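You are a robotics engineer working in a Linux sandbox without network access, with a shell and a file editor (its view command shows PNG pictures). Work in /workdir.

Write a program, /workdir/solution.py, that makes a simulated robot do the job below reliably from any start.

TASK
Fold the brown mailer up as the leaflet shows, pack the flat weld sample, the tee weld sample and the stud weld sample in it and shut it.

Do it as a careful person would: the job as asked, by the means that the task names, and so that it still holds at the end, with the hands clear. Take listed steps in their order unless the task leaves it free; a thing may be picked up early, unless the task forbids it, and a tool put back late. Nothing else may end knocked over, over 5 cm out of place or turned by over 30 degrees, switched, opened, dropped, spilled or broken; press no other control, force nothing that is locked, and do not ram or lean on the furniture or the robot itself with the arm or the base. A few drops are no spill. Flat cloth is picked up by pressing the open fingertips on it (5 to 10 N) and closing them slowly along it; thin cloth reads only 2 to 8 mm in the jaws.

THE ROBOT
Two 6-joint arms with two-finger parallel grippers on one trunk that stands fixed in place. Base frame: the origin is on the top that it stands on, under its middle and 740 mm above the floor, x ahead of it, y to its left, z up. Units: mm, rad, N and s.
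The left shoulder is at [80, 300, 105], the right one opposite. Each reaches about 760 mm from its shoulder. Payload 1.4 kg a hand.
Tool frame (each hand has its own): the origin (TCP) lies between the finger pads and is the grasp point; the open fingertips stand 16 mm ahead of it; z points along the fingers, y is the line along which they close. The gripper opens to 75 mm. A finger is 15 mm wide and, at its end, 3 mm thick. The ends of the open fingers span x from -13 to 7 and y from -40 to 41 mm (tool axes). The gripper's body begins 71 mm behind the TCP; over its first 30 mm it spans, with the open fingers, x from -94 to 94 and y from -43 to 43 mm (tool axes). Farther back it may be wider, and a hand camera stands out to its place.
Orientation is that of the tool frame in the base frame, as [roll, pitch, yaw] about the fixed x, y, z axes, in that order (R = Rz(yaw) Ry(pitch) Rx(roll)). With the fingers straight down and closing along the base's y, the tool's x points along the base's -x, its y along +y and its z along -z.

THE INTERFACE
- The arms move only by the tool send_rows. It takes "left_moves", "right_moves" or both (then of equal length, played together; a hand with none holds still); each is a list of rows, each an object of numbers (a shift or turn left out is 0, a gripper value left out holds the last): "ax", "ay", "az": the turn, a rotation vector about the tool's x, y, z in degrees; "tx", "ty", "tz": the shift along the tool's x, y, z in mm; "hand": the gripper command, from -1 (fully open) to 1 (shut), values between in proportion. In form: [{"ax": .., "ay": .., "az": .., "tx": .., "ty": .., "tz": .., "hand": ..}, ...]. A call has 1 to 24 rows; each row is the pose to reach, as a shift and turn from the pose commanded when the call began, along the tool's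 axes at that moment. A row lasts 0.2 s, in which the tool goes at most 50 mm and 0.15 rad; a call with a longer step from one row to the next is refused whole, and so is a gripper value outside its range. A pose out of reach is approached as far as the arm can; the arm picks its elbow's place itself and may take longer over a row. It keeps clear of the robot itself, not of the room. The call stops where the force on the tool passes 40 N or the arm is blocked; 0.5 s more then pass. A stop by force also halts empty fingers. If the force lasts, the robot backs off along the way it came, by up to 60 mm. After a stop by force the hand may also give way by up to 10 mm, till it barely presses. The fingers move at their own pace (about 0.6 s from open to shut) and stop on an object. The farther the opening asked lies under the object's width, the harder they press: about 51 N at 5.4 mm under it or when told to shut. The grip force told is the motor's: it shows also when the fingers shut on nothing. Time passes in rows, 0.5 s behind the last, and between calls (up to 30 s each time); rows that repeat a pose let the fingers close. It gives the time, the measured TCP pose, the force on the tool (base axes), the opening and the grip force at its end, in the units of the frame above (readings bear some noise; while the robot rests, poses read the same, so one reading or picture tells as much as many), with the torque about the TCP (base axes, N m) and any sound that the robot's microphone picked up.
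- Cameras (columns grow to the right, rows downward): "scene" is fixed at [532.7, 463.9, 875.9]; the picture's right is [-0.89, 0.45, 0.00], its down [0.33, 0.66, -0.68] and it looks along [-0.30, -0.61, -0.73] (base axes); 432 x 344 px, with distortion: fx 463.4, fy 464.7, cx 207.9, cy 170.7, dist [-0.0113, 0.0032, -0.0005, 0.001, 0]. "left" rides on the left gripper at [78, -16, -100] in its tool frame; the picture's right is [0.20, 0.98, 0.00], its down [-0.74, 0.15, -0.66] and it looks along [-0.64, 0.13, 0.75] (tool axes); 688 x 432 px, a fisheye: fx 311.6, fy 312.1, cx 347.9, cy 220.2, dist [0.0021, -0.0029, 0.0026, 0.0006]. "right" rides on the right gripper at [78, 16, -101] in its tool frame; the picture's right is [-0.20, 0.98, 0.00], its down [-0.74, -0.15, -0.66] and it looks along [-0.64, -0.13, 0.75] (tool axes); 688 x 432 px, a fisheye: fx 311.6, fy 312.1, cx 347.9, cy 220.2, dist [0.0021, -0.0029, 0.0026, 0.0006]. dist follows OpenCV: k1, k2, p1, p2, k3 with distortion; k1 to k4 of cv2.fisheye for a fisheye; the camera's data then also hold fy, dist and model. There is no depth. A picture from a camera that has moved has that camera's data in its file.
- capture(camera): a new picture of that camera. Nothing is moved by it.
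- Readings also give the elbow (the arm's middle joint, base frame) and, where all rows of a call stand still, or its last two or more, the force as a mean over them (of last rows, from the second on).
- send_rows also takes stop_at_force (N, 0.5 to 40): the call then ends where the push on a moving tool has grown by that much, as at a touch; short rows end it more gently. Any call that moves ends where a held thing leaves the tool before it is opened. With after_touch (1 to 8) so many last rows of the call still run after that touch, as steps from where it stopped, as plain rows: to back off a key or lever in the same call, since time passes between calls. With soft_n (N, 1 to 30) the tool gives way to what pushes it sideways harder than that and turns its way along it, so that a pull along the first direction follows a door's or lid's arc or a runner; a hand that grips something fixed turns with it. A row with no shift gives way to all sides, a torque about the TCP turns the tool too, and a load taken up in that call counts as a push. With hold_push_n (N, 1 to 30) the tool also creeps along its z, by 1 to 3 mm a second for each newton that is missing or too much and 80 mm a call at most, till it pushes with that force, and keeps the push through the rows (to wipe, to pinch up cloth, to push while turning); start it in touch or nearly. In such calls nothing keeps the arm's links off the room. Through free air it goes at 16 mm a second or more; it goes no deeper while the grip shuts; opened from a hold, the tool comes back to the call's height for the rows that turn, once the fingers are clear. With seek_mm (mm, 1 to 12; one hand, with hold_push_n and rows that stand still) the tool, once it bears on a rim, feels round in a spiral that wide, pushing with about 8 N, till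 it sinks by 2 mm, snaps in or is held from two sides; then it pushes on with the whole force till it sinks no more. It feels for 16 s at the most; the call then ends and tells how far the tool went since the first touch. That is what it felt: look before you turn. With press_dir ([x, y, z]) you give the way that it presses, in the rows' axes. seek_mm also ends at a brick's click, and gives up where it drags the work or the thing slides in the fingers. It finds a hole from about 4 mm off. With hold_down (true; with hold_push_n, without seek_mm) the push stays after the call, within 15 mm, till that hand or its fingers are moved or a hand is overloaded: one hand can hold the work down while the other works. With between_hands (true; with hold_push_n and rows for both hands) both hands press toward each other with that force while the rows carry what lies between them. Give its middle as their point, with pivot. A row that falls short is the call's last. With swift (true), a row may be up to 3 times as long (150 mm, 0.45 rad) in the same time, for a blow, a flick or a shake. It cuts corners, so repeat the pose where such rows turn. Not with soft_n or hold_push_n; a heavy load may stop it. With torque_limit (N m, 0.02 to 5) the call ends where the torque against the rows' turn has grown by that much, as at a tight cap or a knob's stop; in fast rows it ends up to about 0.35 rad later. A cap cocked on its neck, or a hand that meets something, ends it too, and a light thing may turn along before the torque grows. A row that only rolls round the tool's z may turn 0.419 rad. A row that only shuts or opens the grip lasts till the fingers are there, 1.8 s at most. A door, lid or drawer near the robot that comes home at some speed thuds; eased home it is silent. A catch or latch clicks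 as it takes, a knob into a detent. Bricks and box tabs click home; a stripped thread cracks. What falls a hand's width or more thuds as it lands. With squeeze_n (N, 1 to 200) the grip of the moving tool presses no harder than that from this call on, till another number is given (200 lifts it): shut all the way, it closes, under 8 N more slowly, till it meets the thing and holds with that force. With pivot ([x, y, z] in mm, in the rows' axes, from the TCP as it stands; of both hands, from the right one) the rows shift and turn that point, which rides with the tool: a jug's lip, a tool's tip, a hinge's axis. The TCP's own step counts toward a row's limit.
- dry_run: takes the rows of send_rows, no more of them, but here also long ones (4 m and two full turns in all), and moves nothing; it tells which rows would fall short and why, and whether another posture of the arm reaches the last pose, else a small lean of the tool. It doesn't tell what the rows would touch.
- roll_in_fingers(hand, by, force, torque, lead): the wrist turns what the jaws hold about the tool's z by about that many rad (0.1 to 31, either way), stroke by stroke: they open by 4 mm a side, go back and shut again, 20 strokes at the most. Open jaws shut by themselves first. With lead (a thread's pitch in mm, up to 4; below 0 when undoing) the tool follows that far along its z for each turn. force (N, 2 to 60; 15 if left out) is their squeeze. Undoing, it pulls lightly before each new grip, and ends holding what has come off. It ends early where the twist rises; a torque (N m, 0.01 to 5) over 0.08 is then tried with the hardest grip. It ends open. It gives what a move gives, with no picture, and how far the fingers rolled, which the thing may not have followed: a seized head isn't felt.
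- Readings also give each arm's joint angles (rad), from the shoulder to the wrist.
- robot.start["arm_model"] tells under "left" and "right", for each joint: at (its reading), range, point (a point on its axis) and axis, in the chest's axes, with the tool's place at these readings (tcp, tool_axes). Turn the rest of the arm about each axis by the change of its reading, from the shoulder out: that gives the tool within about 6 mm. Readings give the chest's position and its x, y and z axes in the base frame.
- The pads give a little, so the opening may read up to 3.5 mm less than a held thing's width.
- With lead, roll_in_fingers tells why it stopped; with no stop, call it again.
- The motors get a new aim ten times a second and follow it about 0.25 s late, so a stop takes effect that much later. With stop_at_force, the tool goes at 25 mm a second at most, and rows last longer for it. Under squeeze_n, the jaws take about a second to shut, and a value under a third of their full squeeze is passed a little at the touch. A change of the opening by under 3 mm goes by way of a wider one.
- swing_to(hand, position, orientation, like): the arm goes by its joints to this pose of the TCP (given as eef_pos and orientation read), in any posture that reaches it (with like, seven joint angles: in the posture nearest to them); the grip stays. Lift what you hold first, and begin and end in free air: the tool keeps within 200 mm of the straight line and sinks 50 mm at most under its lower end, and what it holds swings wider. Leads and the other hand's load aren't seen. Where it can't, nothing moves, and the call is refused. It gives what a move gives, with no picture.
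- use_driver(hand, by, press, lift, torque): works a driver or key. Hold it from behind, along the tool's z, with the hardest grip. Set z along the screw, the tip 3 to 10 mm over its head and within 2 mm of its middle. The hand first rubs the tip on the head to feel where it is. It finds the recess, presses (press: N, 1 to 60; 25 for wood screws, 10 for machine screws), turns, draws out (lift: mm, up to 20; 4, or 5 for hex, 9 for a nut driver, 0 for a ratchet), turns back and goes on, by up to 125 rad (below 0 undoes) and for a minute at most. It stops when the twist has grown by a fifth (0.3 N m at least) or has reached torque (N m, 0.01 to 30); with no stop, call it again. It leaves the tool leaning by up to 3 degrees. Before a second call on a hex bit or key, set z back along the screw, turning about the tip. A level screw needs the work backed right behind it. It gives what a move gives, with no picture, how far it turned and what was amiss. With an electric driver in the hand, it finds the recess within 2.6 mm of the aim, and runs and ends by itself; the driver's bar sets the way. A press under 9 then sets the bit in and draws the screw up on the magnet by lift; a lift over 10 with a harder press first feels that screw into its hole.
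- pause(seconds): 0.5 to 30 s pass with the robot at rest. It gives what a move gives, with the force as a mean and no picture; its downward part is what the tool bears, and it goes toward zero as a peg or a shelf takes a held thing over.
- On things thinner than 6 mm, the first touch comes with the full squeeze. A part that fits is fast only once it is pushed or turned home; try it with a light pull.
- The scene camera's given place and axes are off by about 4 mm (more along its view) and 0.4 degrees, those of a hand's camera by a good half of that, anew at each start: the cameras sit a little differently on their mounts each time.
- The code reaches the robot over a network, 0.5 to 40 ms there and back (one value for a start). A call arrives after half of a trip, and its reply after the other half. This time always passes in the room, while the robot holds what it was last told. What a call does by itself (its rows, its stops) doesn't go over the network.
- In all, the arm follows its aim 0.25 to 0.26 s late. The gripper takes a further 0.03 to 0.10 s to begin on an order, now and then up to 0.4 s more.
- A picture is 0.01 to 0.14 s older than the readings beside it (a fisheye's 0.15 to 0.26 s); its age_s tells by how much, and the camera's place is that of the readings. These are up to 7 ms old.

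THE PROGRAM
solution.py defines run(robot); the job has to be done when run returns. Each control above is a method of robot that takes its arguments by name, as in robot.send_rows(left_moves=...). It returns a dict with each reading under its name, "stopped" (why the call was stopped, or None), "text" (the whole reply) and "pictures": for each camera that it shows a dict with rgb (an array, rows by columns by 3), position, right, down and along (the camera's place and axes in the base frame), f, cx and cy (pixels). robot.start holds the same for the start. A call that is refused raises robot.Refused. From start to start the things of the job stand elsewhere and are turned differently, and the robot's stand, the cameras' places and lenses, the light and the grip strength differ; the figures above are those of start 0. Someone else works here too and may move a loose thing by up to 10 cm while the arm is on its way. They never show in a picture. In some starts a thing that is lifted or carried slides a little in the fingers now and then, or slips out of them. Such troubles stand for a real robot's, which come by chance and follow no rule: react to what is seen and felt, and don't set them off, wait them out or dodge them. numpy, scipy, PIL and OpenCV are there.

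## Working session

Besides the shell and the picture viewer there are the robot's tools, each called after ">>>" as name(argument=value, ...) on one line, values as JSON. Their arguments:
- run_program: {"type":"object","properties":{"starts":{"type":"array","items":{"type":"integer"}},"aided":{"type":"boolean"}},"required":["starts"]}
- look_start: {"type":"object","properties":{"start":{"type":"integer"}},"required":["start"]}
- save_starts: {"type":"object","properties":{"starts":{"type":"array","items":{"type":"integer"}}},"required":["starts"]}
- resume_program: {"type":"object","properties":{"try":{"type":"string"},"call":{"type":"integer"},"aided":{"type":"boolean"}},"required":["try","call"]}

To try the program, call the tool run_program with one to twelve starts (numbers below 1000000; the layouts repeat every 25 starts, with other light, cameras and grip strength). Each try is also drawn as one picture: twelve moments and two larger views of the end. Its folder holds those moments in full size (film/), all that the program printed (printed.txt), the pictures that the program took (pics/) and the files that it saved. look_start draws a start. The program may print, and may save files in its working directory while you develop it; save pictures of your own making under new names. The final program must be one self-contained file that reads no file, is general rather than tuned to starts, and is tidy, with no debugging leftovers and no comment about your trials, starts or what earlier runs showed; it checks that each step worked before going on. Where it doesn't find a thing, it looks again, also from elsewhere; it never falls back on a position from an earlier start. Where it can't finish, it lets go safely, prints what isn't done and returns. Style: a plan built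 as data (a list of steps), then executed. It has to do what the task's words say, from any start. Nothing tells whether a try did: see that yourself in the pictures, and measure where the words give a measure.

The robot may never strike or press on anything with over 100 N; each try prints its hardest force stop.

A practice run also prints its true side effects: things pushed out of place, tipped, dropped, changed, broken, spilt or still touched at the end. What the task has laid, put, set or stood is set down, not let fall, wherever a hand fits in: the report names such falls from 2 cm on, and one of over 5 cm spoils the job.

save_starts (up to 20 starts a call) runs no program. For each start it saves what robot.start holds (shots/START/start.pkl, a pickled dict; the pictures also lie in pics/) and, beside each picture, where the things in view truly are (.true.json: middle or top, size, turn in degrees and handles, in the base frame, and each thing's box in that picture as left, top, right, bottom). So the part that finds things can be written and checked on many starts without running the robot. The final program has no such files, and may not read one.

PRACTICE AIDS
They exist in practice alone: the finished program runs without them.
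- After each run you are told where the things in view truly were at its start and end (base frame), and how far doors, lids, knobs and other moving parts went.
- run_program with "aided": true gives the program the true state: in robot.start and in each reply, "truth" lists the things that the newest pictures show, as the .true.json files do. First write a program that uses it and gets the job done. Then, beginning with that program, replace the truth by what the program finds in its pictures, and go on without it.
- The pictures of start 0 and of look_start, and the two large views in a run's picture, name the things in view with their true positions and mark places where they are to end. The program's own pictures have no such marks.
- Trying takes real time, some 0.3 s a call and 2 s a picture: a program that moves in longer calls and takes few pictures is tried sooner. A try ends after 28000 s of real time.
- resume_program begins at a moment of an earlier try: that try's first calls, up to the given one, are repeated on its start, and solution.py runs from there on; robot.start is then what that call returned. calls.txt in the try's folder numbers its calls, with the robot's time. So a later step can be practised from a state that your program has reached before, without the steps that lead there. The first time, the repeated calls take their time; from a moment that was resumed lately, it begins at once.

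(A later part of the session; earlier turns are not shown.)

```bash
cd /workdir; cat src/a_geom.py src/b_box.py src/c_arm.py
```

```text
"""Fold a roll-end mailer, pack three weld samples in it and shut it."""
import re
from copy import copy
from functools import cached_property
from types import SimpleNamespace

import cv2
import numpy as np
from scipy.ndimage import maximum_filter1d
from scipy.spatial import ConvexHull
from scipy.spatial.transform import Rotation

UP = np.array([0.0, 0.0, 1.0])
HANDS = ("left", "right")


class Trouble(Exception):
    """A step did not work."""


# ---------------------------------------------------------------- geometry

def sind(a):
    return np.sin(np.radians(a))


def cosd(a):
    return np.cos(np.radians(a))


def unit(v):
    v = np.asarray(v, float)
    return v / np.linalg.norm(v)


def rotation(vector):
    return cv2.Rodrigues(np.asarray(vector, float))[0]


def turn_of(matrix):
    return Rotation.from_matrix(matrix).as_rotvec()


def rigid(matrix=np.eye(3), point=(0, 0, 0)):
    out = np.eye(4)
    out[:3, :3], out[:3, 3] = matrix, point
    return out


def shift(x=0.0, y=0.0, z=0.0):
    return rigid(point=(x, y, z))


def turn(axis, degrees, about=(0, 0, 0)):
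    matrix = rotation(unit(axis) * np.radians(degrees))
    return rigid(matrix, about - matrix @ about)


def pose(point, z, x):
    """The frame at a point with the given z axis and its x axis as near to x as can be."""
    z = unit(z)
    x = unit(x - z * np.dot(x, z))
    return rigid(np.column_stack([x, np.cross(z, x), z]), point)


def planar(x, y, yaw):
    return shift(x, y) @ turn(UP, yaw)


def inverse(frame):
    return rigid(frame[:3, :3].T, -frame[:3, :3].T @ frame[:3, 3])


def apply(frame, points):
    return np.asarray(points, float) @ frame[:3, :3].T + frame[:3, 3]


def between(a, b, part):
    matrix = a[:3, :3] @ rotation(turn_of(a[:3, :3].T @ b[:3, :3]) * part)
    return rigid(matrix, a[:3, 3] + (b[:3, 3] - a[:3, 3]) * part)


def apart(a, b):
    """Distance in mm and angle in degrees between two frames."""
    return np.linalg.norm(a[:3, 3] - b[:3, 3]), np.degrees(np.linalg.norm(turn_of(a[:3, :3].T @ b[:3, :3])))


def wrap(degrees, period=360):
    return (degrees + period / 2) % period - period / 2


# ---------------------------------------------------------------- the mailer
# Mailer frame: origin under the middle of the floor panel, y toward the lid, z up.

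CARD = 3.0


def mirrored(half):
    return half + [(-x, y) for x, y in reversed(half)]


def make_panels():
    """name: (parent, point on the crease, outward direction, outline), all in the flat blank."""
    ear = [(85, 110.4), (108, 109.2), (133, 95), (133, 59), (129, 54.4), (85, 54.4)]
    panels = {
        "floor": (None, (0, 0), (1, 0), mirrored([(88.2, -51.6), (88.2, 51.5)])),
        "front": ("floor", (0, -51.6), (0, -1), mirrored(
            [(3.5, -104), (8, -107.6), (9.5, -112.8), (86, -112.8), (86, -51.6)])),
        "back": ("floor", (0, 51.5), (0, 1), mirrored([(86, 51.5), (86, 112.4)])),
        "lid": ("back", (0, 112.4), (0, 1), mirrored([(78.5, 112.4), (78.5, 212)])),
        "tuck": ("lid", (0, 212), (0, 1), mirrored(
            [(73.3, 212), (73.3, 248), (70.6, 258), (63.3, 265.3), (53.3, 268)])),
    }
    for side, sign in (("+", 1), ("-", -1)):
        for name, parent, x, y, outline in (
                ("wing", "lid", 77.1, 171, [(77.1, 115), (92, 119), (104, 127), (118, 141), (129.6, 157),
                                            (129.4, 186), (82, 205), (77.1, 205)]),
                ("back ear", "back", 85, 82, ear),
                ("front ear", "front", 85, -82, [(x, -y) for x, y in ear]),
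                ("outer", "floor", 88.2, 0, [(88.2, -52.6), (149.3, -52.6), (149.3, 52.6), (88.2, 52.6)]),
                ("top", "outer" + side, 149.3, 0, [(149.3, -50), (156.2, -50), (156.2, 50), (149.3, 50)]),
                ("inner", "top" + side, 156.2, 0, [(156.2, -49.5), (215.5, -46.5), (215.5, -9), (218.5, -8),
                                                   (218.5, 8), (215.5, 9), (215.5, 46.5), (156.2, 49.5)])):
            panels[name + side] = (parent, (sign * x, y), (sign, 0), [(sign * a, b) for a, b in outline])
    return panels


PANELS = make_panels()
HULLS = {name: ConvexHull(panel[3]).equations for name, panel in PANELS.items()}
HINGES = [name for name in PANELS if name != "floor"]
# Crease frames: x away from the crease along the flat panel, y along the crease, z out of the inner face.
CREASE = {name: pose((*point, CARD / 2), UP, np.array([*out, 0.0])) for name, (_, point, out, _) in PANELS.items()}


def fold(degrees):
    """A fold about a crease, in that crease's frame."""
    c, s = cosd(degrees), sind(degrees)
    return np.array([[c, 0, -s, 0], [0, 1, 0, 0], [s, 0, c, 0], [0, 0, 0, 1]])


def lineage(name):
    """The creases that a panel hangs on."""
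    return [] if name == "floor" else [name] + lineage(PANELS[name][0])


class Mailer:
    """Where the mailer lies and how far each crease is folded."""

    def __init__(self, place=(0, 0, 0), angles=None):
        self.place = np.array(place, float)
        self.angles = dict.fromkeys(HINGES, 0.0) | (angles or {})
        self.frame = planar(*self.place)
        self.moved = {"floor": self.frame}
        for name in HINGES:
            self.moved[name] = self.flap(name) @ inverse(CREASE[name])
        self.panels = np.array(list(self.moved.values()))  # from the flat blank to where each panel now is

    def but(self, angles):
        return Mailer(self.place, self.angles | angles)

    def crease(self, name):
        """The crease's frame, fixed to the parent panel."""
        return self.moved[PANELS[name][0]] @ CREASE[name]

    def flap(self, name):
        """The crease's frame, fixed to the panel itself."""
        return self.crease(name) @ fold(self.angles[name])

    def distances(self, spheres, touched=()):
        """How far spheres (x, y, z, radius) stay from each raised panel that doesn't hang on a touched crease."""
        out = {}
        for name, frame in self.moved.items():
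            if name in self.raised and not set(lineage(name)) & set(touched):
                flat = apply(inverse(frame), spheres[:, :3])
                beside = (flat[:, :2] @ HULLS[name][:, :2].T + HULLS[name][:, 2]).max(1).clip(0)
                out[name] = (np.hypot(beside, flat[:, 2] - CARD / 2) - spheres[:, 3]).min() - CARD / 2
        return out

    @cached_property
    def raised(self):
        return {name for name, frame in self.moved.items() if max(PANELS[name][3] @ frame[2, :2]) + frame[2, 3] > 12}

# ---------------------------------------------------------------- the arms
# All hand poses are those of the point between the fingertips, with the tool's axes.

JOINTS = [0, 1, 3, 4, 5, 6]
FINGERTIP = shift(1.5, 0, 16)
HALF_TURN = turn(UP, 180)
STRAIGHT_ELBOW = 0.45
STIFFNESS = np.array([300, 450, 450, 11, 12, 11.0])  # N m / rad, of the joints' servos
FLEX = np.array([0, 0.5, 0, 10, 10, 10]) / 1000  # rad / N m, unseen by the motors
POLE = np.array([(0, 0, 20, 50), (0, 0, 60, 40)] + [(0, 0, z, 20) for z in range(100, 600, 30)], float)


def hand_spheres(width, side):
    """The hand as spheres (x, y, z, radius) in the tool frame."""
    spheres = [(-80, 0, -102, 15), (10, 4 * side, -118, 8), (35, 8 * side, -113, 8), (58, 12 * side, -108, 8),
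               (81, 16 * side, -103, 16)]
    spheres += [(-44, 0, z, 31) for z in (-110, -140, -172)] + [(x, 0, -76, 18) for x in (-5, -42, -78)]
    for sign in (-1, 1):
        spheres += [(x, sign * max(32, width / 2 + 20), -74, 17) for x in (-5, -42, -78)]
        spheres += [(x, sign * (width / 2 + r - 2), z, r) for x, z, r in (
            (4, 13, 3), (-2, 13, 3), (3, 5, 4), (-7, 5, 4), (2, -7, 6), (-15, -7, 6), (0, -24, 9), (-26, -24, 9),
            (-3, -45, 13), (-28, -45, 13), (-50, -50, 11))]
    return np.array(spheres, float)


def clearance(a, b):
    return (np.linalg.norm(a[:, None, :3] - b[None, :, :3], axis=2) - a[:, None, 3] - b[None, :, 3]).min()


class Arm:
    """One arm's kinematics, with the errors of its joints and its footing that the pictures have shown."""

    def __init__(self, start, name):
        model, chest = start["arm_model"][name], np.array(start["chest position"])
        self.name, self.side = name, 1 if name == "right" else -1
        self.home = np.array(model["at"])[JOINTS]
        self.range = np.array(model["range"])[JOINTS]
        self.range[2, 0] = STRAIGHT_ELBOW
        self.points = np.array(model["point"])[JOINTS] + chest
        self.axes = np.array([unit(axis) for axis in np.array(model["axis"])[JOINTS]])
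        u, _, v = np.linalg.svd(np.array(model["tool_axes"]).T)
        self.tool = rigid(u @ v, np.array(model["tcp"]) + chest)
        self.offsets, self.footing = np.zeros(6), np.eye(4)
        self.trim = np.zeros(6)
        self.joints = self.home
        self.read(start)
        self.commanded, self.goal = self.tcp, self.tip()

    def read(self, reply):
        name = self.name
        self.tcp = rigid(Rotation.from_euler("xyz", reply[name + "_orientation"]).as_matrix(),
                         reply[name + "_eef_pos"])
        self.joints = self.solve(self.tcp, np.array(reply[name + "_joint angles"])[JOINTS])[0]
        self.width = reply[name + "_width"]
        self.force = np.array(reply[name + "_contact_force"])

    def chain(self, q):
        """The tool frame, and each joint's point and axis."""
        matrix, offset, points, axes = np.eye(3), np.zeros(3), [], []
        for point, axis, angle in zip(self.points, self.axes, q - self.home):
            points.append(matrix @ point + offset)
            axes.append(matrix @ axis)
            matrix = matrix @ rotation(axis * angle)
            offset = points[-1] - matrix @ point
        return rigid(matrix, offset) @ self.tool, np.array(points), np.array(axes)

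    def solve(self, tcp, q, slack=0.4, stiff=200):
        """Joint angles near q, and up to some slack past their ends, for a tool frame; and the error left."""
        low, high = self.range[:, 0] - slack, self.range[:, 1] + slack
        low[2] = self.range[2, 0]
        for _ in range(60):
            now, points, axes = self.chain(q)
            error = np.r_[tcp[:3, 3] - now[:3, 3], stiff * turn_of(tcp[:3, :3] @ now[:3, :3].T)]
            jacobian = np.vstack([np.cross(axes, now[:3, 3] - points).T, stiff * axes.T])
            free = np.ones(6, bool)
            for _ in range(2):
                step = (jacobian * free).T @ np.linalg.solve(jacobian * free @ jacobian.T + 9 * np.eye(6), error)
                free &= ~((q <= low) & (step < 0) | (q >= high) & (step > 0))
            if np.abs(step).max() < 1e-4:
                break
            q = np.clip(q + step * min(1, 0.4 / np.abs(step).max()), low, high)
        return q, error

    def within(self, q):
        return np.clip(q, self.range[:, 0] + 0.012, self.range[:, 1] - 0.012)

    def sag(self, q):
        """How far the links' weight bends the joints beyond their readings."""
        tcp, points, axes = self.chain(q)
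        masses = ((1.3, points[1:3].mean(0), 2), (1.0, points[2:4].mean(0), 3), (0.45, points[3:5].mean(0), 4),
                  (0.4, points[5], 5), (0.8, apply(tcp, (-35, 0, -80)), 6))
        torque = np.zeros(6)
        for mass, middle, n in masses:
            torque[:n] -= 9.81e-3 * mass * np.cross(axes[:n], middle - points[:n])[:, 2]
        return FLEX * torque

    def tip(self, q=None):
        """Where the fingertips truly are at these readings."""
        q = self.joints if q is None else q
        return self.footing @ self.chain(q + self.offsets + self.sag(q))[0] @ FINGERTIP

    def readings_for(self, tip):
        """The readings at which the fingertips are at a pose, and the room left to the joints' ends."""
        tcp, q = inverse(self.footing) @ tip @ inverse(FINGERTIP), self.home.copy()
        away = tcp[:3, 3] - 200 * tcp[:3, 2] - self.points[0]
        q[0] = self.axes[0, 2] * np.arctan2(away[1], away[0])
        now, _, axes = self.chain(q)
        q[5] = np.clip(turn_of(tcp[:3, :3] @ now[:3, :3].T) @ axes[5], -2, 2)
        q, error = self.solve(tcp, q)
        q = q - self.offsets - self.sag(q)
        return q, min(*(q - self.range[:, 0]), *(self.range[:, 1] - q), 0.5 - np.linalg.norm(error) / 2)

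    def nearest(self, tip, q):
        """Readings near q for a pose, the hand leaning where a joint is at its end; and how far they miss it."""
        bend = self.offsets + self.sag(q)
        true = copy(self)
        true.home, true.tool = self.home - bend, self.tool @ FINGERTIP
        q, error = true.solve(inverse(self.footing) @ tip, self.within(q), -0.012, 15)
        return q, np.linalg.norm(error[:3])

    def lean_for(self, q, point, force):
        """How far the command has to lead the joints for the hand to push with a force at a point."""
        _, points, axes = self.chain(q)
        return np.cross(axes, point - points) @ force / 1000 / STIFFNESS

    def spheres(self, q=None, width=None):
        """The whole arm as spheres."""
        tcp, points, axes = self.chain((self.joints if q is None else q) + self.offsets)
        tcp, points = self.footing @ tcp, apply(self.footing, points)
        hand = hand_spheres(self.width if width is None else width, self.side)
        motor = axes[4] * np.sign((points[4] - points[5]) @ axes[4])
        wrist = points[4] - motor * ((points[4] - points[5]) @ motor)
        links = [(*(wrist + 55 * motor), 34), (*(wrist + 82 * motor), 34), (*points[3], 46),
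                 (*((points[3] + wrist + 50 * motor) / 2), 36), (*points[2], 48)]
        links += [(*(points[2] + (points[3] - points[2]) * part), 38) for part in (0.2, 0.4, 0.6, 0.8)]
        links += [(*(points[1] + (points[2] - points[1]) * part), 36) for part in (0.8, 0.6, 0.4, 0.2)]
        links += [(*points[1], 48), (*points[0][:2], 40, 45)]
        return np.vstack([np.c_[apply(tcp, hand[:, :3]), hand[:, 3]], links])
```

```bash
cd /workdir; cat src/d_rig.py src/e_view.py
```

```text
# ---------------------------------------------------------------- moving

ROW_MM, ROW_DEGREES = 42, 7.5
GIVE = 0.12  # mm / N, of the links and pads
NO_PUSH = np.zeros(3)
OVER = 90  # mm, the height at which the fingertips pass over the work


def other(hand):
    return HANDS[hand == "left"]


class Rig:
    """Moves the fingertips to poses in the base frame."""

    def __init__(self, robot):
        self.robot = robot
        self.arms = {hand: Arm(robot.start, hand) for hand in HANDS}
        self.push = dict.fromkeys(HANDS, NO_PUSH)
        self.loaded = dict.fromkeys(HANDS, False)
        self.sounds = []
        self.mailer = Mailer()
        self.random = np.random.default_rng(0)

    def take(self, reply):
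        for arm in self.arms.values():
            arm.read(reply)
        self.sounds += [str(value) for key, value in reply.items() if "sound" in key or "heard" in key]
        return reply

    def spheres(self):
        return np.vstack([POLE] + [arm.spheres() for arm in self.arms.values()])

    def send(self, hand, frames, widths=None, **options):
        """Plays tool frames, one a row, with one opening or one for each. Gives why that ended early, or None."""
        arm = self.arms[hand]
        rows = []
        for before, frame, width in zip([arm.commanded] + frames, frames, np.broadcast_to(widths, len(frames))):
            mm, degrees = apart(before, frame)
            n = int(max(mm / 48, degrees / 8.3)) + 1
            rows += [(between(before, frame, (i + 1) / n), width) for i in range(n)]
        for first in range(0, len(rows), 24):
            moves = []
            for frame, width in rows[first:first + 24]:
                step = inverse(arm.commanded) @ frame
                values = np.r_[step[:3, 3], np.degrees(turn_of(step[:3, :3]))]
                moves.append(dict(zip(("tx", "ty", "tz", "ax", "ay", "az"), values.tolist())))
                if width is not None:
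                    moves[-1]["hand"] = float(1 - np.clip(width, 0, 75) / 37.5)
            reply = self.take(self.robot.send_rows(**{hand + "_moves": moves}, **options))
            arm.commanded = frame
            stop = reply["stopped"] or next((str(value) for key, value in reply.items() if "reach" in key), None)
            if stop and "left the tool" in stop and not self.loaded[hand]:
                arm.commanded = arm.tcp
                done = first + int(re.search(r"row (\d+)", stop).group(1)) - 1
                return self.send(hand, *map(list, zip(*rows[done:])), **options)
            if stop:
                arm.commanded, arm.goal, arm.trim, self.push[hand] = arm.tcp, arm.tip(), np.zeros(6), NO_PUSH
                return stop
        return None

    def command(self, hand, tip, push, near):
        """The joint command for the fingertips to be at a pose and push with a force."""
        arm = self.arms[hand]
        q, miss = arm.nearest(shift(*(GIVE * push)) @ tip, near)
        if miss > 15:
            raise Trouble("a pose is out of the %s arm's reach" % hand)
        return arm.within(q + arm.trim + arm.lean_for(q, tip[:3, 3], push))

    def move(self, hand, tips, widths=None, push=NO_PUSH, mm=30, degrees=6, rest=0, **options):
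        """Goes in straight lines through poses; the push is reached at the first of them."""
        arm = self.arms[hand]
        rows, q, push = [], arm.joints, np.asarray(push, float)
        for tip, width in zip(tips, np.broadcast_to(widths, len(tips))):
            distance, angle = apart(arm.goal, tip)
            n = int(max(distance / mm, angle / degrees, np.linalg.norm(push - self.push[hand]) / 7)) + 1
            for part in np.arange(1, n + 1) / n:
                q = self.command(hand, between(arm.goal, tip, part), self.push[hand] * (1 - part) + push * part, q)
                rows.append((arm.chain(q)[0], width))
            arm.goal, self.push[hand] = tip, push
        return self.send(hand, *map(list, zip(*rows, *rows[-1:] * rest)), **options)

    def grip(self, hand, width, squeeze=200):
        """Works the jaws where the hand stands. Gives the opening."""
        arm = self.arms[hand]
        self.send(hand, [arm.commanded] * 2, width, squeeze_n=squeeze)
        return arm.width

    def settle(self, hand, mm=2):
        """Leads the command until the soft joints have the fingertips at their goal."""
        arm = self.arms[hand]
        for _ in range(3):
            error = arm.nearest(arm.goal, arm.joints)[0] - arm.joints
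            if max(apart(arm.tip(), arm.tip(arm.joints + error))) < mm:
                break
            arm.trim = np.clip(arm.trim + 0.75 * error, -0.08, 0.08)
            self.move(hand, [arm.goal], push=self.push[hand], rest=1)

    def rise(self, hand, height, width=None):
        """Straight up till the fingertips have that height."""
        arm = self.arms[hand]
        if self.push[hand].any():
            self.move(hand, [shift(z=8) @ arm.goal])
        arm.trim = np.zeros(6)
        if arm.goal[2, 3] < height - 8:
            self.move(hand, [shift(z=height - arm.goal[2, 3]) @ arm.goal], width)

    def margin(self, hand, q, width, others=POLE, touched=()):
        """The room left in a posture: to other things, to the arm's own root, to the table and to the mailer."""
        spheres = self.arms[hand].spheres(q, width)
        return min(clearance(spheres, others), clearance(spheres[:-13], spheres[-5:]) - 15,
                   10 + min(z - radius for _, _, z, radius in spheres[:-1] if radius > 14),
                   *self.mailer.distances(spheres, touched).values())

    def route(self, hand, last, over, width):
        """Joint angles, one set a row, on a clear way to a posture that keeps the fingertips above a height."""
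        arm = self.arms[hand]
        first = arm.solve(arm.commanded, arm.joints)[0]
        middle = (first + last) / 2
        others = np.vstack([POLE, self.arms[other(hand)].spheres()])
        floor = min(over, arm.tip(first)[2, 3], arm.tip(last)[2, 3])
        outward = unit((arm.tip(middle)[:3, 3] - arm.points[0]) * (1, 1, 0))
        detours = [way * out + UP * up for out, up in ((0, 30), (60, 30), (120, 30), (0, 90), (-60, 30))
                   for way in (outward, np.array([1.0, 0, 0]))]
        vias = [middle] + [arm.nearest(shift(*detour) @ arm.tip(middle), middle)[0] for detour in detours[1:]]
        vias += [np.r_[middle[0], arm.home[1:5], middle[5]]]
        vias += list(arm.within(middle + self.random.normal(0, (0.3, 0.3, 0.4, 0.4, 0.4, 0.6), (80, 6))))

        def margin(q):
            return min(self.margin(hand, q, width, others), arm.tip(q)[2, 3] - floor + 35)

        enough, tried = min(22, margin(first), margin(last)) - 2, []
        for via in vias:
            if tried and margin(via) < max(room for room, _ in tried):
                continue
            way = []
            for a, b in ((first, via), (via, last)):
                tips = [arm.tip(q) for q in np.linspace(a, b, 5)]
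                mm, degrees = 4 * np.max(list(map(apart, tips, tips[1:])), 0)
                way += list(np.linspace(a, b, int(max(mm / ROW_MM, degrees / ROW_DEGREES)) + 2)[1:])
            tried.append((min(map(margin, way)), way))
            if tried[-1][0] > enough:
                break
        return max(tried, key=lambda pair: pair[0])[1]

    def travel(self, hand, tip, width=None, over=OVER, push=NO_PUSH):
        """Goes by the joints to a pose, with the fingertips kept above the work on the way."""
        arm = self.arms[hand]
        for extra in (0, 30, 60):
            self.rise(hand, over + extra)
            arm.trim, self.push[hand] = np.zeros(6), NO_PUSH
            last = arm.nearest(shift(z=max(0, over - tip[2, 3])) @ tip, arm.readings_for(tip)[0])[0]
            way = self.route(hand, last, over + extra, max(arm.width, width or 0))
            arm.goal = arm.tip(last)
            stop = self.send(hand, [arm.chain(q)[0] for q in way], width, squeeze_n=200)
            if not stop or apart(arm.tip(), arm.tip(last))[0] < 25:
                break
        else:
            raise Trouble("the %s hand was stopped on its way: %s" % (hand, stop))
        if apart(arm.goal, tip)[0] > 1 or push.any():
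            self.move(hand, [tip], push=push)

    def make_way(self, hand, tips, swept=POLE[:0]):
        """Swings the other arm aside, as far as these poses and further swept spheres need it."""
        arm, idle = self.arms[hand], self.arms[other(hand)]
        needed = [arm.within(arm.readings_for(tip)[0]) for tip in tips]
        needed += [arm.joints + (needed[0] - arm.joints) * part for part in (0.33, 0.67)]
        taken = np.vstack([arm.spheres(q, 75) for q in needed] + [swept])
        if clearance(idle.spheres()[:-5], taken) > 70 or self.push[idle.name].any():
            return
        for degrees in range(5, 90, 16):
            out = apply(turn(UP, -degrees * idle.side), (1, 0, 0))
            aside = pose(idle.points[0] * (1, 1, 0) + 270 * out + 140 * UP, 0.2 * out - UP, -out)
            if clearance(idle.spheres(idle.readings_for(aside)[0])[:-5], taken) > 80:
                break
        self.travel(idle.name, aside, over=130)

    def wait(self, seconds):
        self.take(self.robot.pause(seconds=seconds))

    def room(self, hand, tips, touched=HINGES, width=20):
        """How well an arm can take these poses: the least margin of its joints (rad / 100) and to obstacles (mm)."""
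        arm, least, before = self.arms[hand], np.inf, None
        fixed = np.vstack([POLE, [(*self.arms[other(hand)].points[0][:2], z, 72) for z in (50, 110, 170)]])
        for tip in tips:
            q, room = arm.readings_for(tip)
            if room < -0.3 or before is not None and np.abs(q - before).max() > 2.6:
                return -99
            least, before = min(least, 100 * room + 4, self.margin(hand, q, width, fixed, touched)), q
        return least

    def choose(self, ways, hands=HANDS, touched=HINGES, width=20):
        """From ways, which map keys to poses, the better ones first: a hand, a key and the hand's way round."""
        tried = []
        for key, tips in ways.items():
            tried += [(self.room(hand, [tip @ flip for tip in tips], touched, width), hand, key, flip)
                      for hand in hands for flip in (np.eye(4), HALF_TURN)]
            room, *best = max(tried, key=lambda option: option[0])
            if room > 12:
                break
        if room < -8:
            raise Trouble("neither arm has room for this step")
        return best

# ---------------------------------------------------------------- pictures

class View:
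    """A picture, its lens and the spheres that may block it. Points are given in the camera's axes: right, down, along."""

    def __init__(self, picture, blockers=POLE):
        self.blockers = blockers
        self.rgb = picture["rgb"].astype(np.float32)
        self.focus = np.array([picture["f"], picture["fy"]])
        self.middle = np.array([picture["cx"], picture["cy"]])
        self.bend, self.fisheye = picture["dist"], picture["model"] == "fisheye"
        axes = np.array([picture["right"], picture["down"], picture["along"]]).T
        u, _, v = np.linalg.svd(axes)
        self.given = rigid(u @ v, picture["position"])
        self.grey = self.rgb.mean(2)
        self.level = np.log(self.grey + 6)
        self.slopes = {}
        warmth = cv2.GaussianBlur(3 * self.rgb[..., 0] - 2 * self.rgb[..., 2], (0, 0), 1)
        dark = (warmth < 0.68 * np.percentile(self.grey, 70)).astype(np.uint8)
        dark = cv2.morphologyEx(dark, cv2.MORPH_OPEN, np.ones((9, 9) if self.fisheye else (4, 4), np.uint8))
        self.usable = 1 - cv2.dilate(dark, np.ones((9, 9), np.uint8)).astype(np.float32)

    def pixels(self, points):
        x, y, z = np.moveaxis(points, -1, 0)
        k = self.bend
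        if self.fisheye:
            off = np.hypot(x, y) + 1e-9
            angle = np.arctan2(off, z)
            square = np.minimum(angle ** 2, 2)
            scale = angle * (1 + square * (k[0] + square * (k[1] + square * (k[2] + square * k[3])))) / off
            u, v = x * scale, y * scale
        else:
            x, y = x / np.maximum(z, 1), y / np.maximum(z, 1)
            square = np.minimum(x * x + y * y, 2)
            scale = 1 + square * (k[0] + square * (k[1] + square * k[4]))
            u = x * scale + 2 * k[2] * x * y + k[3] * (square + 2 * x * x)
            v = y * scale + k[2] * (square + 2 * y * y) + 2 * k[3] * x * y
        return np.stack([u, v], -1) * self.focus + self.middle

    @staticmethod
    def sample(image, pixels):
        """An image's values at pixels, zero outside it."""
        flat = pixels.reshape(-1, 2).astype(np.float32)
        grid = np.resize(flat, (len(flat) // 512 + 1, 512, 2))
        values = cv2.remap(image, grid, None, cv2.INTER_LINEAR).reshape(-1, *image.shape[2:])
        return values[:len(flat)].reshape(*pixels.shape[:-1], *image.shape[2:])

    def slope(self, pixels, normals, blur):
        """The step in log brightness at pixels, across lines with these normals."""
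        if blur not in self.slopes:
            smooth = cv2.GaussianBlur(self.level, (0, 0), blur)
            self.slopes[blur] = np.dstack(np.gradient(smooth)[::-1]) * 2.5 * np.hypot(blur, 1)
        return (self.sample(self.slopes[blur], pixels) * normals).sum(-1)

    def fingertip(self, near):
        """The pixel of the fingertip's end near a pixel, or None where it doesn't stand out."""
        left, top = np.round(near - 20).astype(int)
        patch = cv2.resize(cv2.GaussianBlur(self.grey, (0, 0), 0.7)[top:top + 41, left:left + 41], None, fx=4, fy=4)
        finger, behind = np.percentile(patch[110:], 8), np.median(patch[:80])
        _, labels, sizes, _ = cv2.connectedComponentsWithStats((patch < (finger + behind) / 2).astype(np.uint8))
        if behind < 1.5 * finger or len(sizes) < 2:
            return None
        rows, columns = np.nonzero(labels == 1 + sizes[1:, cv2.CC_STAT_AREA].argmax())
        end = rows < rows.min() + 12
        if rows.min() < 8 or np.ptp(columns[end]) > 56:
            return None
        return (np.array([columns[end].mean(), rows.min()]) - 1.5) / 4 + (left, top)
```

```bash
cd /workdir; cat src/f_eyes.py
```

```text
def make_marks():
    """Points along the flat blank's edges: (panel, panel across the edge or -1, x, y, outward x, outward y)."""
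    names, marks = list(PANELS), []
    shapes = [np.float32(PANELS[name][3]) for name in names]
    for index, shape in enumerate(shapes):
        corners = shape if cv2.contourArea(shape, True) > 0 else shape[::-1]
        for a, b in zip(corners, np.roll(corners, -1, 0)):
            n, along = int(np.linalg.norm(b - a) / 5), unit(b - a)
            out = np.array([along[1], -along[0]])
            for point in (a + (b - a) * (i + 0.5) / n for i in range(n)):
                across = next((k for k, outline in enumerate(shapes) if k != index
                               and cv2.pointPolygonTest(outline, tuple(point + 3.5 * out), False) >= 0), -1)
                if across < 0 or PANELS[names[across]][0] != names[index]:
                    marks.append((index, across, *point, *out))
    return np.array(marks)


def outline(mailer):
    """Where the marks now are."""
    flat = np.c_[MARKS[:, 2:4], np.full(len(MARKS), CARD / 2), np.ones(len(MARKS))]
    return np.einsum("nij,nj->ni", mailer.panels[OWNER, :3], flat)


def covered(frames, eye, points):
    """Which points the mailer's panels, in these frames, hide from an eye."""
    hidden = np.zeros(len(points), bool)
    for name, flat in zip(PANELS, np.linalg.inv(frames)):
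        start, ends = apply(flat, eye), apply(flat, points)
        part = (CARD / 2 - start[2]) / (ends[:, 2] - start[2] + 1e-9)
        met = (start + part[:, None] * (ends - start))[:, :2]
        inside = (met @ HULLS[name][:, :2].T + HULLS[name][:, 2]).max(1) < 1.5
        hidden |= inside & (part > 0) & (part < 1) & (np.abs(ends[:, 2] - CARD / 2) > 2.5)
    return hidden


def shadowed(spheres, eye, points):
    """Which points these spheres hide from an eye."""
    middles = spheres[:, :3] - eye
    clear = np.linalg.norm(middles, axis=1) > spheres[:, 3] + 22
    lengths = np.linalg.norm(points - eye, axis=1)[:, None]
    reach = (points - eye) / lengths @ middles[clear].T
    miss = (middles[clear] ** 2).sum(1) - reach ** 2
    return ((reach > 0) & (reach < lengths) & (miss < (spheres[clear, 3] + 1.5) ** 2)).any(1)


def nudge(values):
    """A small shift (mm) and turn (degrees) as a frame."""
    return rigid(rotation(np.radians(values[3:])), values[:3])


def twist(point, axis):
    """Turn and shift at the origin for one degree about an axis."""
    return np.radians(np.r_[axis, np.cross(point, axis)])


def nudges(frame):
    """The twists that go with a nudge's six values in a frame."""
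    axes = frame[:3, :3].T
    return np.vstack([np.c_[0 * axes, axes], [twist(frame[:3, 3], axis) for axis in axes]])


MARKS = make_marks()
OWNER, ACROSS = MARKS[:, 0].astype(int), MARKS[:, 1].astype(int)
IS_CREASE = np.array([k >= 0 and PANELS[list(PANELS)[i]][0] == list(PANELS)[k] for i, k in zip(OWNER, ACROSS)])
HANGS_ON = np.array([[hinge in lineage(name) for hinge in HINGES] for name in PANELS])

# What the pictures tell, and how well it is known beforehand (mm, degrees).
UNKNOWNS = {"place": [30, 30, 8], "angles": [0.2] * len(HINGES), "scene": [4] * 3 + [0.4] * 3,
            "shake": [0.3] * 3 + [0.07] * 3}
for side in HANDS:
    UNKNOWNS |= {side: [2] * 3 + [0.25] * 3, side + " joints": [1, 1, 1, 2.7, 2.7, 2.7],
                 side + " play": [0.05, 0.05, 0.05, 0.2, 0.2, 0.2], side + " footing": [50] * 3 + [0.3, 0.4, 0.01]}
FOOTING_PITCH = -0.9
ENDS = np.cumsum([len(spread) for spread in UNKNOWNS.values()])
PART = {name: np.arange(end - len(spread), end) for (name, spread), end in zip(UNKNOWNS.items(), ENDS)}


class Eyes:
    """A Kalman filter over the mailer's place and folds and the arms' and cameras' errors, fed by edges."""

    def __init__(self, rig):
        self.rig = rig
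        self.state = np.zeros(ENDS[-1])
        self.doubt = np.diag(np.concatenate(list(UNKNOWNS.values())) ** 2)
        self.posture = {hand: arm.joints for hand, arm in rig.arms.items()}
        self.random = np.random.default_rng(0)
        self.support = {}
        for hand, arm in rig.arms.items():
            self.state[PART[hand + " footing"][4]] = FOOTING_PITCH
            tcp, twists = self.tool(hand)
            self.measure(arm.tcp[:3, 3] - tcp[:3, 3], (np.cross(twists[:, :3], tcp[:3, 3]) + twists[:, 3:]).T, 1.5)
        self.tell_arms()

    @property
    def mailer(self):
        return Mailer(self.state[PART["place"]], dict(zip(HINGES, self.state[PART["angles"]])))

    def forget(self, indices, values, spreads):
        self.state[indices] = values
        self.doubt[indices, :] = self.doubt[:, indices] = 0
        self.doubt[indices, indices] = np.square(spreads)

    def measure(self, misses, moves, noise):
        """Takes in measurements, given how far the state misses them and how each unknown moves them."""
        gain = self.doubt @ moves.T @ np.linalg.inv(moves @ self.doubt @ moves.T + noise ** 2 * np.eye(len(misses)))
        self.state += gain @ misses
        self.doubt -= gain @ moves @ self.doubt

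    def expect(self, name, angle, spread=8):
        """A crease has been worked and should now stand at about this angle."""
        self.forget([PART["angles"][HINGES.index(name)]], angle, spread)

    def loosen(self, names, spread):
        """These creases may have given a little."""
        for index in (PART["angles"][HINGES.index(name)] for name in names):
            self.doubt[index, index] += spread ** 2

    def spread(self, name):
        index = PART["angles"][HINGES.index(name)]
        return np.sqrt(self.doubt[index, index])

    def disturb(self, mm=3, degrees=1.2):
        """The mailer has been touched, so it may have slid."""
        self.doubt[PART["place"], PART["place"]] += np.square([mm, mm, degrees])

    def carried(self, motion, mm=4, degrees=2):
        """The mailer has gone along with a hand."""
        frame, place = motion @ self.mailer.frame, self.mailer.place
        yaw = np.degrees(np.arctan2(frame[1, 0], frame[0, 0]))
        self.state[PART["place"]] = *frame[:2, 3], place[2] + wrap(yaw - place[2])
        self.disturb(mm, degrees)

    def tool(self, hand):
        """The tool's true frame, and how each unknown moves it."""
        arm, twists = self.rig.arms[hand], np.zeros((len(self.state), 6))
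        errors = np.radians(self.state[PART[hand + " joints"]] + self.state[PART[hand + " play"]])
        tcp, points, axes = arm.chain(arm.joints + errors + arm.sag(arm.joints))
        footing = nudge(self.state[PART[hand + " footing"]])
        twists[PART[hand + " joints"]] = twists[PART[hand + " play"]] = list(map(twist, apply(footing, points), axes))
        twists[PART[hand + " footing"]] = nudges(footing)
        return footing @ tcp, twists

    def camera(self, view, name):
        """The camera's true frame, and how each unknown moves it."""
        frame, twists = view.given, np.zeros((len(self.state), 6))
        if name in HANDS:
            tcp, twists = self.tool(name)
            frame = tcp @ inverse(self.rig.arms[name].tcp) @ frame
        frame = frame @ nudge(self.state[PART[name]] + self.state[PART["shake"]])
        twists[PART[name]] = twists[PART["shake"]] = nudges(frame)
        return frame, twists

    def edges(self, view, name, panels=np.ones(len(PANELS), bool)):
        """The mailer's edges that should show: points, their pixels and how the unknowns move these."""
        mailer, (camera, twists) = self.mailer, self.camera(view, name)
        frames, eye = mailer.panels, camera[:3, 3]
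        own, next_to = frames[OWNER], frames[ACROSS]
        flat = np.c_[MARKS[:, 2:4], np.full(len(MARKS), CARD / 2), np.ones(len(MARKS))]
        points, beside = (np.einsum("nij,nj->ni", f, flat)[:, :3] for f in (own, next_to))
        out, face = np.einsum("nij,nj->ni", own[:, :3, :2], MARKS[:, 4:]), own[:, :3, 2]
        along, sight = np.cross(face, out), eye - points
        front, next_front = (np.sign((sight * f[:, :3, 2]).sum(1))[:, None] for f in (own, next_to))
        bend = np.degrees(np.arccos((face * next_to[:, :3, 2]).sum(1).clip(-1, 1)))
        narrow = np.array([panel[:3] in ("top", "inn") for panel in PANELS])[OWNER]
        scored = IS_CREASE & (bend < 10) & (front[:, 0] > 0) & ~narrow
        folded = IS_CREASE & (bend > 30)
        cut = ~IS_CREASE & ((ACROSS < 0) | (np.linalg.norm(points - beside, axis=1) > 6))
        thick = cut & ((sight * out).sum(1) > 0)
        lift = np.where(folded[:, None], (front * face + next_front * next_to[:, :3, 2]) * 0.75, front * face)
        points = points + CARD / 2 * lift * ~thick[:, None]

        def pixels(p):
            return view.pixels(apply(inverse(camera), p))

        at = pixels(points)
        flow = np.stack([pixels(points + step) - at for step in np.eye(3)], -1)
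        tangent = np.einsum("nij,nj->ni", flow, along)
        scale = view.focus[0] / np.linalg.norm(sight, axis=1)
        normals = tangent[:, ::-1] * (1, -1) / np.linalg.norm(tangent, axis=1)[:, None]
        pull = np.einsum("ni,nij->nj", normals, flow)
        widths = thick * CARD * np.abs((pull * face).sum(1)) + scored * 6 * np.abs((pull * out).sum(1))
        shown = ((scored & (widths > 3) | folded | cut) & (view.sample(view.usable, at) > 0.9) & (points[:, 2] > -1)
                 & (np.linalg.norm(tangent, axis=1) > 0.35 * scale) & panels[OWNER])
        shown[shown] = ~covered(frames, eye, points[shown]) & ~shadowed(view.blockers, eye, points[shown])
        wrench = np.c_[np.cross(points, pull), pull]
        moves = -wrench @ twists.T
        moves[:, PART["place"]] = np.c_[pull[:, :2], wrench @ twist(mailer.frame[:3, 3], UP)]
        creases = [mailer.crease(hinge) for hinge in HINGES]
        moves[:, PART["angles"]] = wrench @ np.array([twist(c[:3, 3], -c[:3, 1]) for c in creases]).T * HANGS_ON[OWNER]
        noise = np.hypot(0.7, scale * np.select([cut, scored], [0.4, 0.7], 1.2))
        return SimpleNamespace(**{key: value[shown] for key, value in dict(
            points=points, out=out, at=at, normals=normals, widths=widths, scored=scored, cut=cut, moves=moves,
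            noise=noise, owner=OWNER).items()})

    @staticmethod
    def matches(view, edges, windows):
        """For each edge point the four strongest edges across it: their offsets in pixels and strengths."""
        offsets = np.arange(-windows.max() - 1, windows.max() + 1.1, 0.5)
        normals = edges.normals[:, None]
        line = edges.at[:, None] + normals * offsets[:, None]
        half = normals * np.maximum(edges.widths, 2)[:, None, None] / 2

        tangents = normals[..., ::-1] * (1, -1)

        def slope(pixels, blur):
            return sum(view.slope(pixels + k * tangents, normals, blur) for k in (-2, 0, 2)) / 3

        def band(fall, rise):
            return np.sqrt(np.maximum(-fall, 0) * np.maximum(rise, 0))

        step = np.abs(slope(line, 0.9)) / 0.1
        score = band(slope(line - half, 2.5), slope(line + half, 2.5))
        flutes = np.sort([band(*(view.slope(line + side * 0.8 * half + k * tangents, normals, 0.9) for side in (-1, 1)))
                          for k in (-4, -2, 0, 2, 4)], axis=0)[-2] / np.where(edges.widths < 3, 0.07, 0.14)[:, None]
        thick = np.maximum(flutes, np.minimum(step, np.where(edges.widths < 3, 1.2, 0.5)[:, None]))
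        strength = np.where(edges.scored[:, None], np.minimum(score / 0.022, 1 + score),
                            np.where(edges.widths[:, None] > 1, thick, step)) * view.sample(view.usable, line)
        peaks = (strength >= maximum_filter1d(strength, 7)) & (strength > 0.45) & (np.abs(offsets) < windows[:, None])
        best = np.argsort(-strength * peaks, axis=1)[:, :4]
        return offsets[best], np.take_along_axis(np.minimum(strength, 1.3) / 1.3 * peaks, best, 1)

    def roughly(self, view, name, prior, share):
        """Draws many guesses at the unknowns and closes in on those that put most edges on edges."""
        edges = self.edges(view, name)
        values, vectors = np.linalg.eigh(self.doubt)
        root = vectors * np.sqrt(values.clip(1e-9))
        _, sizes, ways = np.linalg.svd(edges.moves @ root, full_matrices=False)
        ways = ways[:max(1, (sizes > 5).sum())].T
        effect = np.float32(edges.moves @ root @ ways)
        lead = ways.T @ np.linalg.solve(root, self.state - prior)
        offsets, strengths = map(np.float32, self.matches(
            view, edges, (3 * share * np.linalg.norm(effect, axis=1) + 4).clip(0, 70)))
        guesses = self.random.normal(0, 1.2 * share, (2500, ways.shape[1]))
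        for _ in range(7):
            moved = np.float32(guesses) @ effect.T
            blur = np.maximum(0.3 * moved.std(0), 1.5)
            fit = np.max([s / (1 + ((moved - o) / blur) ** 2) for o, s in zip(offsets.T, strengths.T)], 0)
            order = np.argsort(((guesses + lead) ** 2).sum(1) - fit.sum(1))[:40]
            best = guesses[order]
            guesses = best[self.random.integers(0, 40, 900) * self.random.integers(1, 41, 900) // 40]
            guesses = guesses + self.random.normal(0, 0.6 / np.sqrt(40), (900, 40)) @ (best - best.mean(0))
        self.state += root @ ways @ best[:10].mean(0)

    def swing(self, view, name, hinge, prior):
        """Tries a crease at all its likely angles and keeps the one that puts most edges on edges."""
        index, spread = PART["angles"][HINGES.index(hinge)], self.spread(hinge)
        loose = [k for k, h in enumerate(HINGES) if self.spread(h) > 4 and h not in lineage(hinge)]
        counted = HANGS_ON[:, HINGES.index(hinge)] & ~HANGS_ON[:, loose].any(1)
        best = []
        for angle in prior[index] + np.arange(-3.5 * spread, 3.5 * spread, 2.5):
            self.state[index] = angle
            edges = self.edges(view, name, counted)
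            support = -((angle - prior[index]) / spread) ** 2 / 2
            if len(edges.at):
                offsets, strengths = self.matches(view, edges, 3 * edges.noise + 1)
                support += np.sum((strengths / (1 + (offsets / (2 * edges.noise[:, None])) ** 2)).max(1) - 0.3)
            best.append((support, angle))
        self.state[index] = max(best)[1]

    def finely(self, view, name, prior, window):
        """One robust least-squares step. Gives the edges, which of them were found, and the new doubt."""
        edges = self.edges(view, name)
        offsets, strengths = self.matches(view, edges, window * edges.noise + 1)
        nearest = (strengths / (1 + (offsets / window) ** 2)).argmax(1)[:, None]
        offsets, strengths = (np.take_along_axis(a, nearest, 1)[:, 0] for a in (offsets, strengths))
        known, step = np.linalg.inv(self.doubt), np.zeros(len(prior))
        for slack in (window / 2, window / 3, 1):
            misses = (offsets - edges.moves @ step) / edges.noise
            weights = strengths / (1 + (misses / slack) ** 2) ** 2
            share = np.bincount(edges.owner, np.abs(misses) + 9 * (strengths == 0) < 2 * slack)[edges.owner]
            weights *= (share > 0.45 * np.bincount(edges.owner)[edges.owner] + 2) / (2 * edges.noise) ** 2
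            doubt = np.linalg.inv(known + edges.moves.T * weights @ edges.moves)
            step = doubt @ (edges.moves.T @ (weights * offsets) + known @ (prior - self.state))
        self.state += step
        return edges, (strengths > 0) & (np.abs(misses) < 1.5), (doubt + doubt.T) / 2

    def fit(self, view, name, prior, share=1.0):
        """Fits the mailer to a picture. Gives False, and is back at the prior, where it doesn't match."""
        loose = [hinge for hinge in HINGES if self.spread(hinge) > 4]
        stages = [(self.roughly, prior, share), (self.roughly, prior, 0.35 * share)]
        stages += [(self.swing, hinge, prior) for hinge in loose]
        for stage, *values in stages + [(self.finely, prior, window) for window in (5, 3, 2.5)]:
            if len(self.edges(view, name).at) < 30:
                self.state = prior
                return False
            result = stage(view, name, *values)
        edges, found, doubt = result
        self.support = {panel: (found[edges.owner == k].sum(), (edges.owner == k).sum())
                        for k, panel in enumerate(PANELS)}
        if found[edges.cut].mean() < 0.7 if edges.cut.sum() > 15 else found.mean() < 0.8:
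            self.state = prior
            return False
        self.doubt = doubt
        return True

    def search(self, view, name, mm, degrees):
        """Looks for the mailer far from where it was, in a plan view of the picture."""
        camera, mailer, cell = self.camera(view, name)[0], self.mailer, 3
        points = outline(mailer)
        along = np.einsum("nij,nj->ni", mailer.panels[OWNER, :3, :2], MARKS[:, :3:-1] * (-1, 1))
        use = ((ACROSS < 0) | IS_CREASE & (points[:, 2] > 20)) & (np.abs(along[:, 2]) < 0.3)
        use &= ~covered(mailer.panels, camera[:3, 3], points)
        arms, along, layers = (points - mailer.frame[:3, 3])[use], along[use], np.round(points[use, 2] / 12)
        n, margin = mm // cell, 310 // cell
        steps = np.arange(-n - margin, n + margin + 1) * cell
        ground = np.stack(np.meshgrid(steps + mailer.place[0], steps + mailer.place[1], indexing="ij"), -1)
        maps = {}
        for layer in np.unique(layers):
            plane = np.dstack([ground, np.full(ground.shape[:2], 12 * layer + 2)])
            at = view.pixels(apply(inverse(camera), plane))
            level = cv2.GaussianBlur(view.sample(view.level, at), (0, 0), 0.9)
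            usable = cv2.erode(view.sample(view.usable, at), np.ones((5, 5), np.uint8))
            dx, dy = np.gradient(level)
            for k in range(12):
                across, lengthwise = (np.abs(dx * cosd(15 * k + a) + dy * sind(15 * k + a)) for a in (90, 0))
                edge = np.float32(np.minimum((across - lengthwise) / 0.04, 1).clip(0) * usable)
                edge = cv2.dilate(edge, np.ones((3, 3), np.uint8))
                maps[layer, k] = edge - cv2.blur(edge, (15, 15))
        best = []
        for yaw in np.arange(-degrees, degrees + 1, 3):
            cells = np.round(apply(turn(UP, yaw), arms)[:, :2] / cell).astype(int) + margin
            bins = np.round((np.degrees(np.arctan2(along[:, 1], along[:, 0])) + yaw) / 15).astype(int) % 12
            score = sum(maps[layer, k][i:i + 2 * n + 1, j:j + 2 * n + 1]
                        for (i, j), layer, k in list(zip(cells, layers, bins))[::2])
            i, j = np.unravel_index(score.argmax(), score.shape)
            best.append((score.max(), (i - n) * cell, (j - n) * cell, yaw))
        return mailer.place + max(best)[1:]

    def locate(self, view, name, mm, degrees):
        """Fits the mailer to a picture after a wide search. A small shift is put down to the camera."""
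        state, doubt = self.state.copy(), self.doubt.copy()
        place = self.search(view, name, mm, degrees)
        self.state[PART["place"]] = place
        moves = self.edges(view, name).moves
        seen = moves @ (self.state - state)
        step = np.linalg.solve(np.linalg.inv(doubt) + moves.T @ moves / 900, moves.T @ seen / 900)
        if step @ np.linalg.solve(doubt, step) + np.sum((seen - moves @ step) ** 2) / 900 < (50 if self.unaimed(name) else 16):
            self.state, prior = state + step, state
        else:
            self.forget(PART["place"], place, [30, 30, 8])
            prior = self.state.copy()
        if self.fit(view, name, prior, 0.5 if self.unaimed(name) else 0.25):
            return True
        self.state, self.doubt = state, doubt
        return False

    def unaimed(self, name):
        return name in HANDS and np.trace(self.doubt[np.ix_(*[PART[name + " joints"]] * 2)]) > 18

    def see_fingers(self, view, hand):
        """Learns from the open fingertips' pixels how the camera sits on its hand."""
        arm = self.rig.arms[hand]
        for sign in (-1, 1):
            tip = apply(inverse(view.given) @ arm.tcp, (6.5, sign * (arm.width / 2 + 1.5), 15.5))
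            mount = self.state[PART[hand]]
            at = [view.pixels(apply(inverse(nudge(mount + step)), tip)) for step in np.vstack([np.zeros(6), np.eye(6)])]
            seen = view.fingertip(at[0])
            if seen is not None:
                moves = np.zeros((2, len(self.state)))
                moves[:, PART[hand]] = (at[1:] - at[0]).T
                self.measure(seen - at[0], moves, 0.7)

    def age(self, name):
        """Lets the passing errors fade as the arm moves, and the folded creases creep."""
        self.forget(PART["shake"], 0, UNKNOWNS["shake"])
        bent = PART["angles"][np.abs(self.state[PART["angles"]]) > 3]
        self.doubt[bent, bent] += 1
        if name in HANDS:
            joints, play = self.rig.arms[name].joints, PART[name + " play"]
            kept = np.exp(-np.linalg.norm(joints - self.posture[name]) / 0.8)
            self.posture[name] = joints
            self.state[play] *= kept
            self.doubt[play, :] *= kept
            self.doubt[:, play] *= kept
            self.doubt[play, play] += (1 - kept ** 2) * np.square(UNKNOWNS[name + " play"])

    def tell_arms(self):
        self.rig.mailer = self.mailer
        for hand, arm in self.rig.arms.items():
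            before = arm.tip()
            arm.offsets = np.radians(self.state[PART[hand + " joints"]] + self.state[PART[hand + " play"]])
            arm.footing = nudge(self.state[PART[hand + " footing"]])
            arm.goal = arm.tip() @ inverse(before) @ arm.goal

    def take(self, name):
        self.rig.wait(0.5)
        self.age(name)
        return View(self.rig.robot.capture(camera=name)["pictures"][name], self.rig.spheres())

    def look(self, name):
        """Takes a picture and fits the mailer to it. Gives whether that worked."""
        view = self.take(name)
        seen = not self.unaimed(name) and self.fit(view, name, self.state.copy()) or self.locate(view, name, 120, 30)
        self.tell_arms()
        return seen
```

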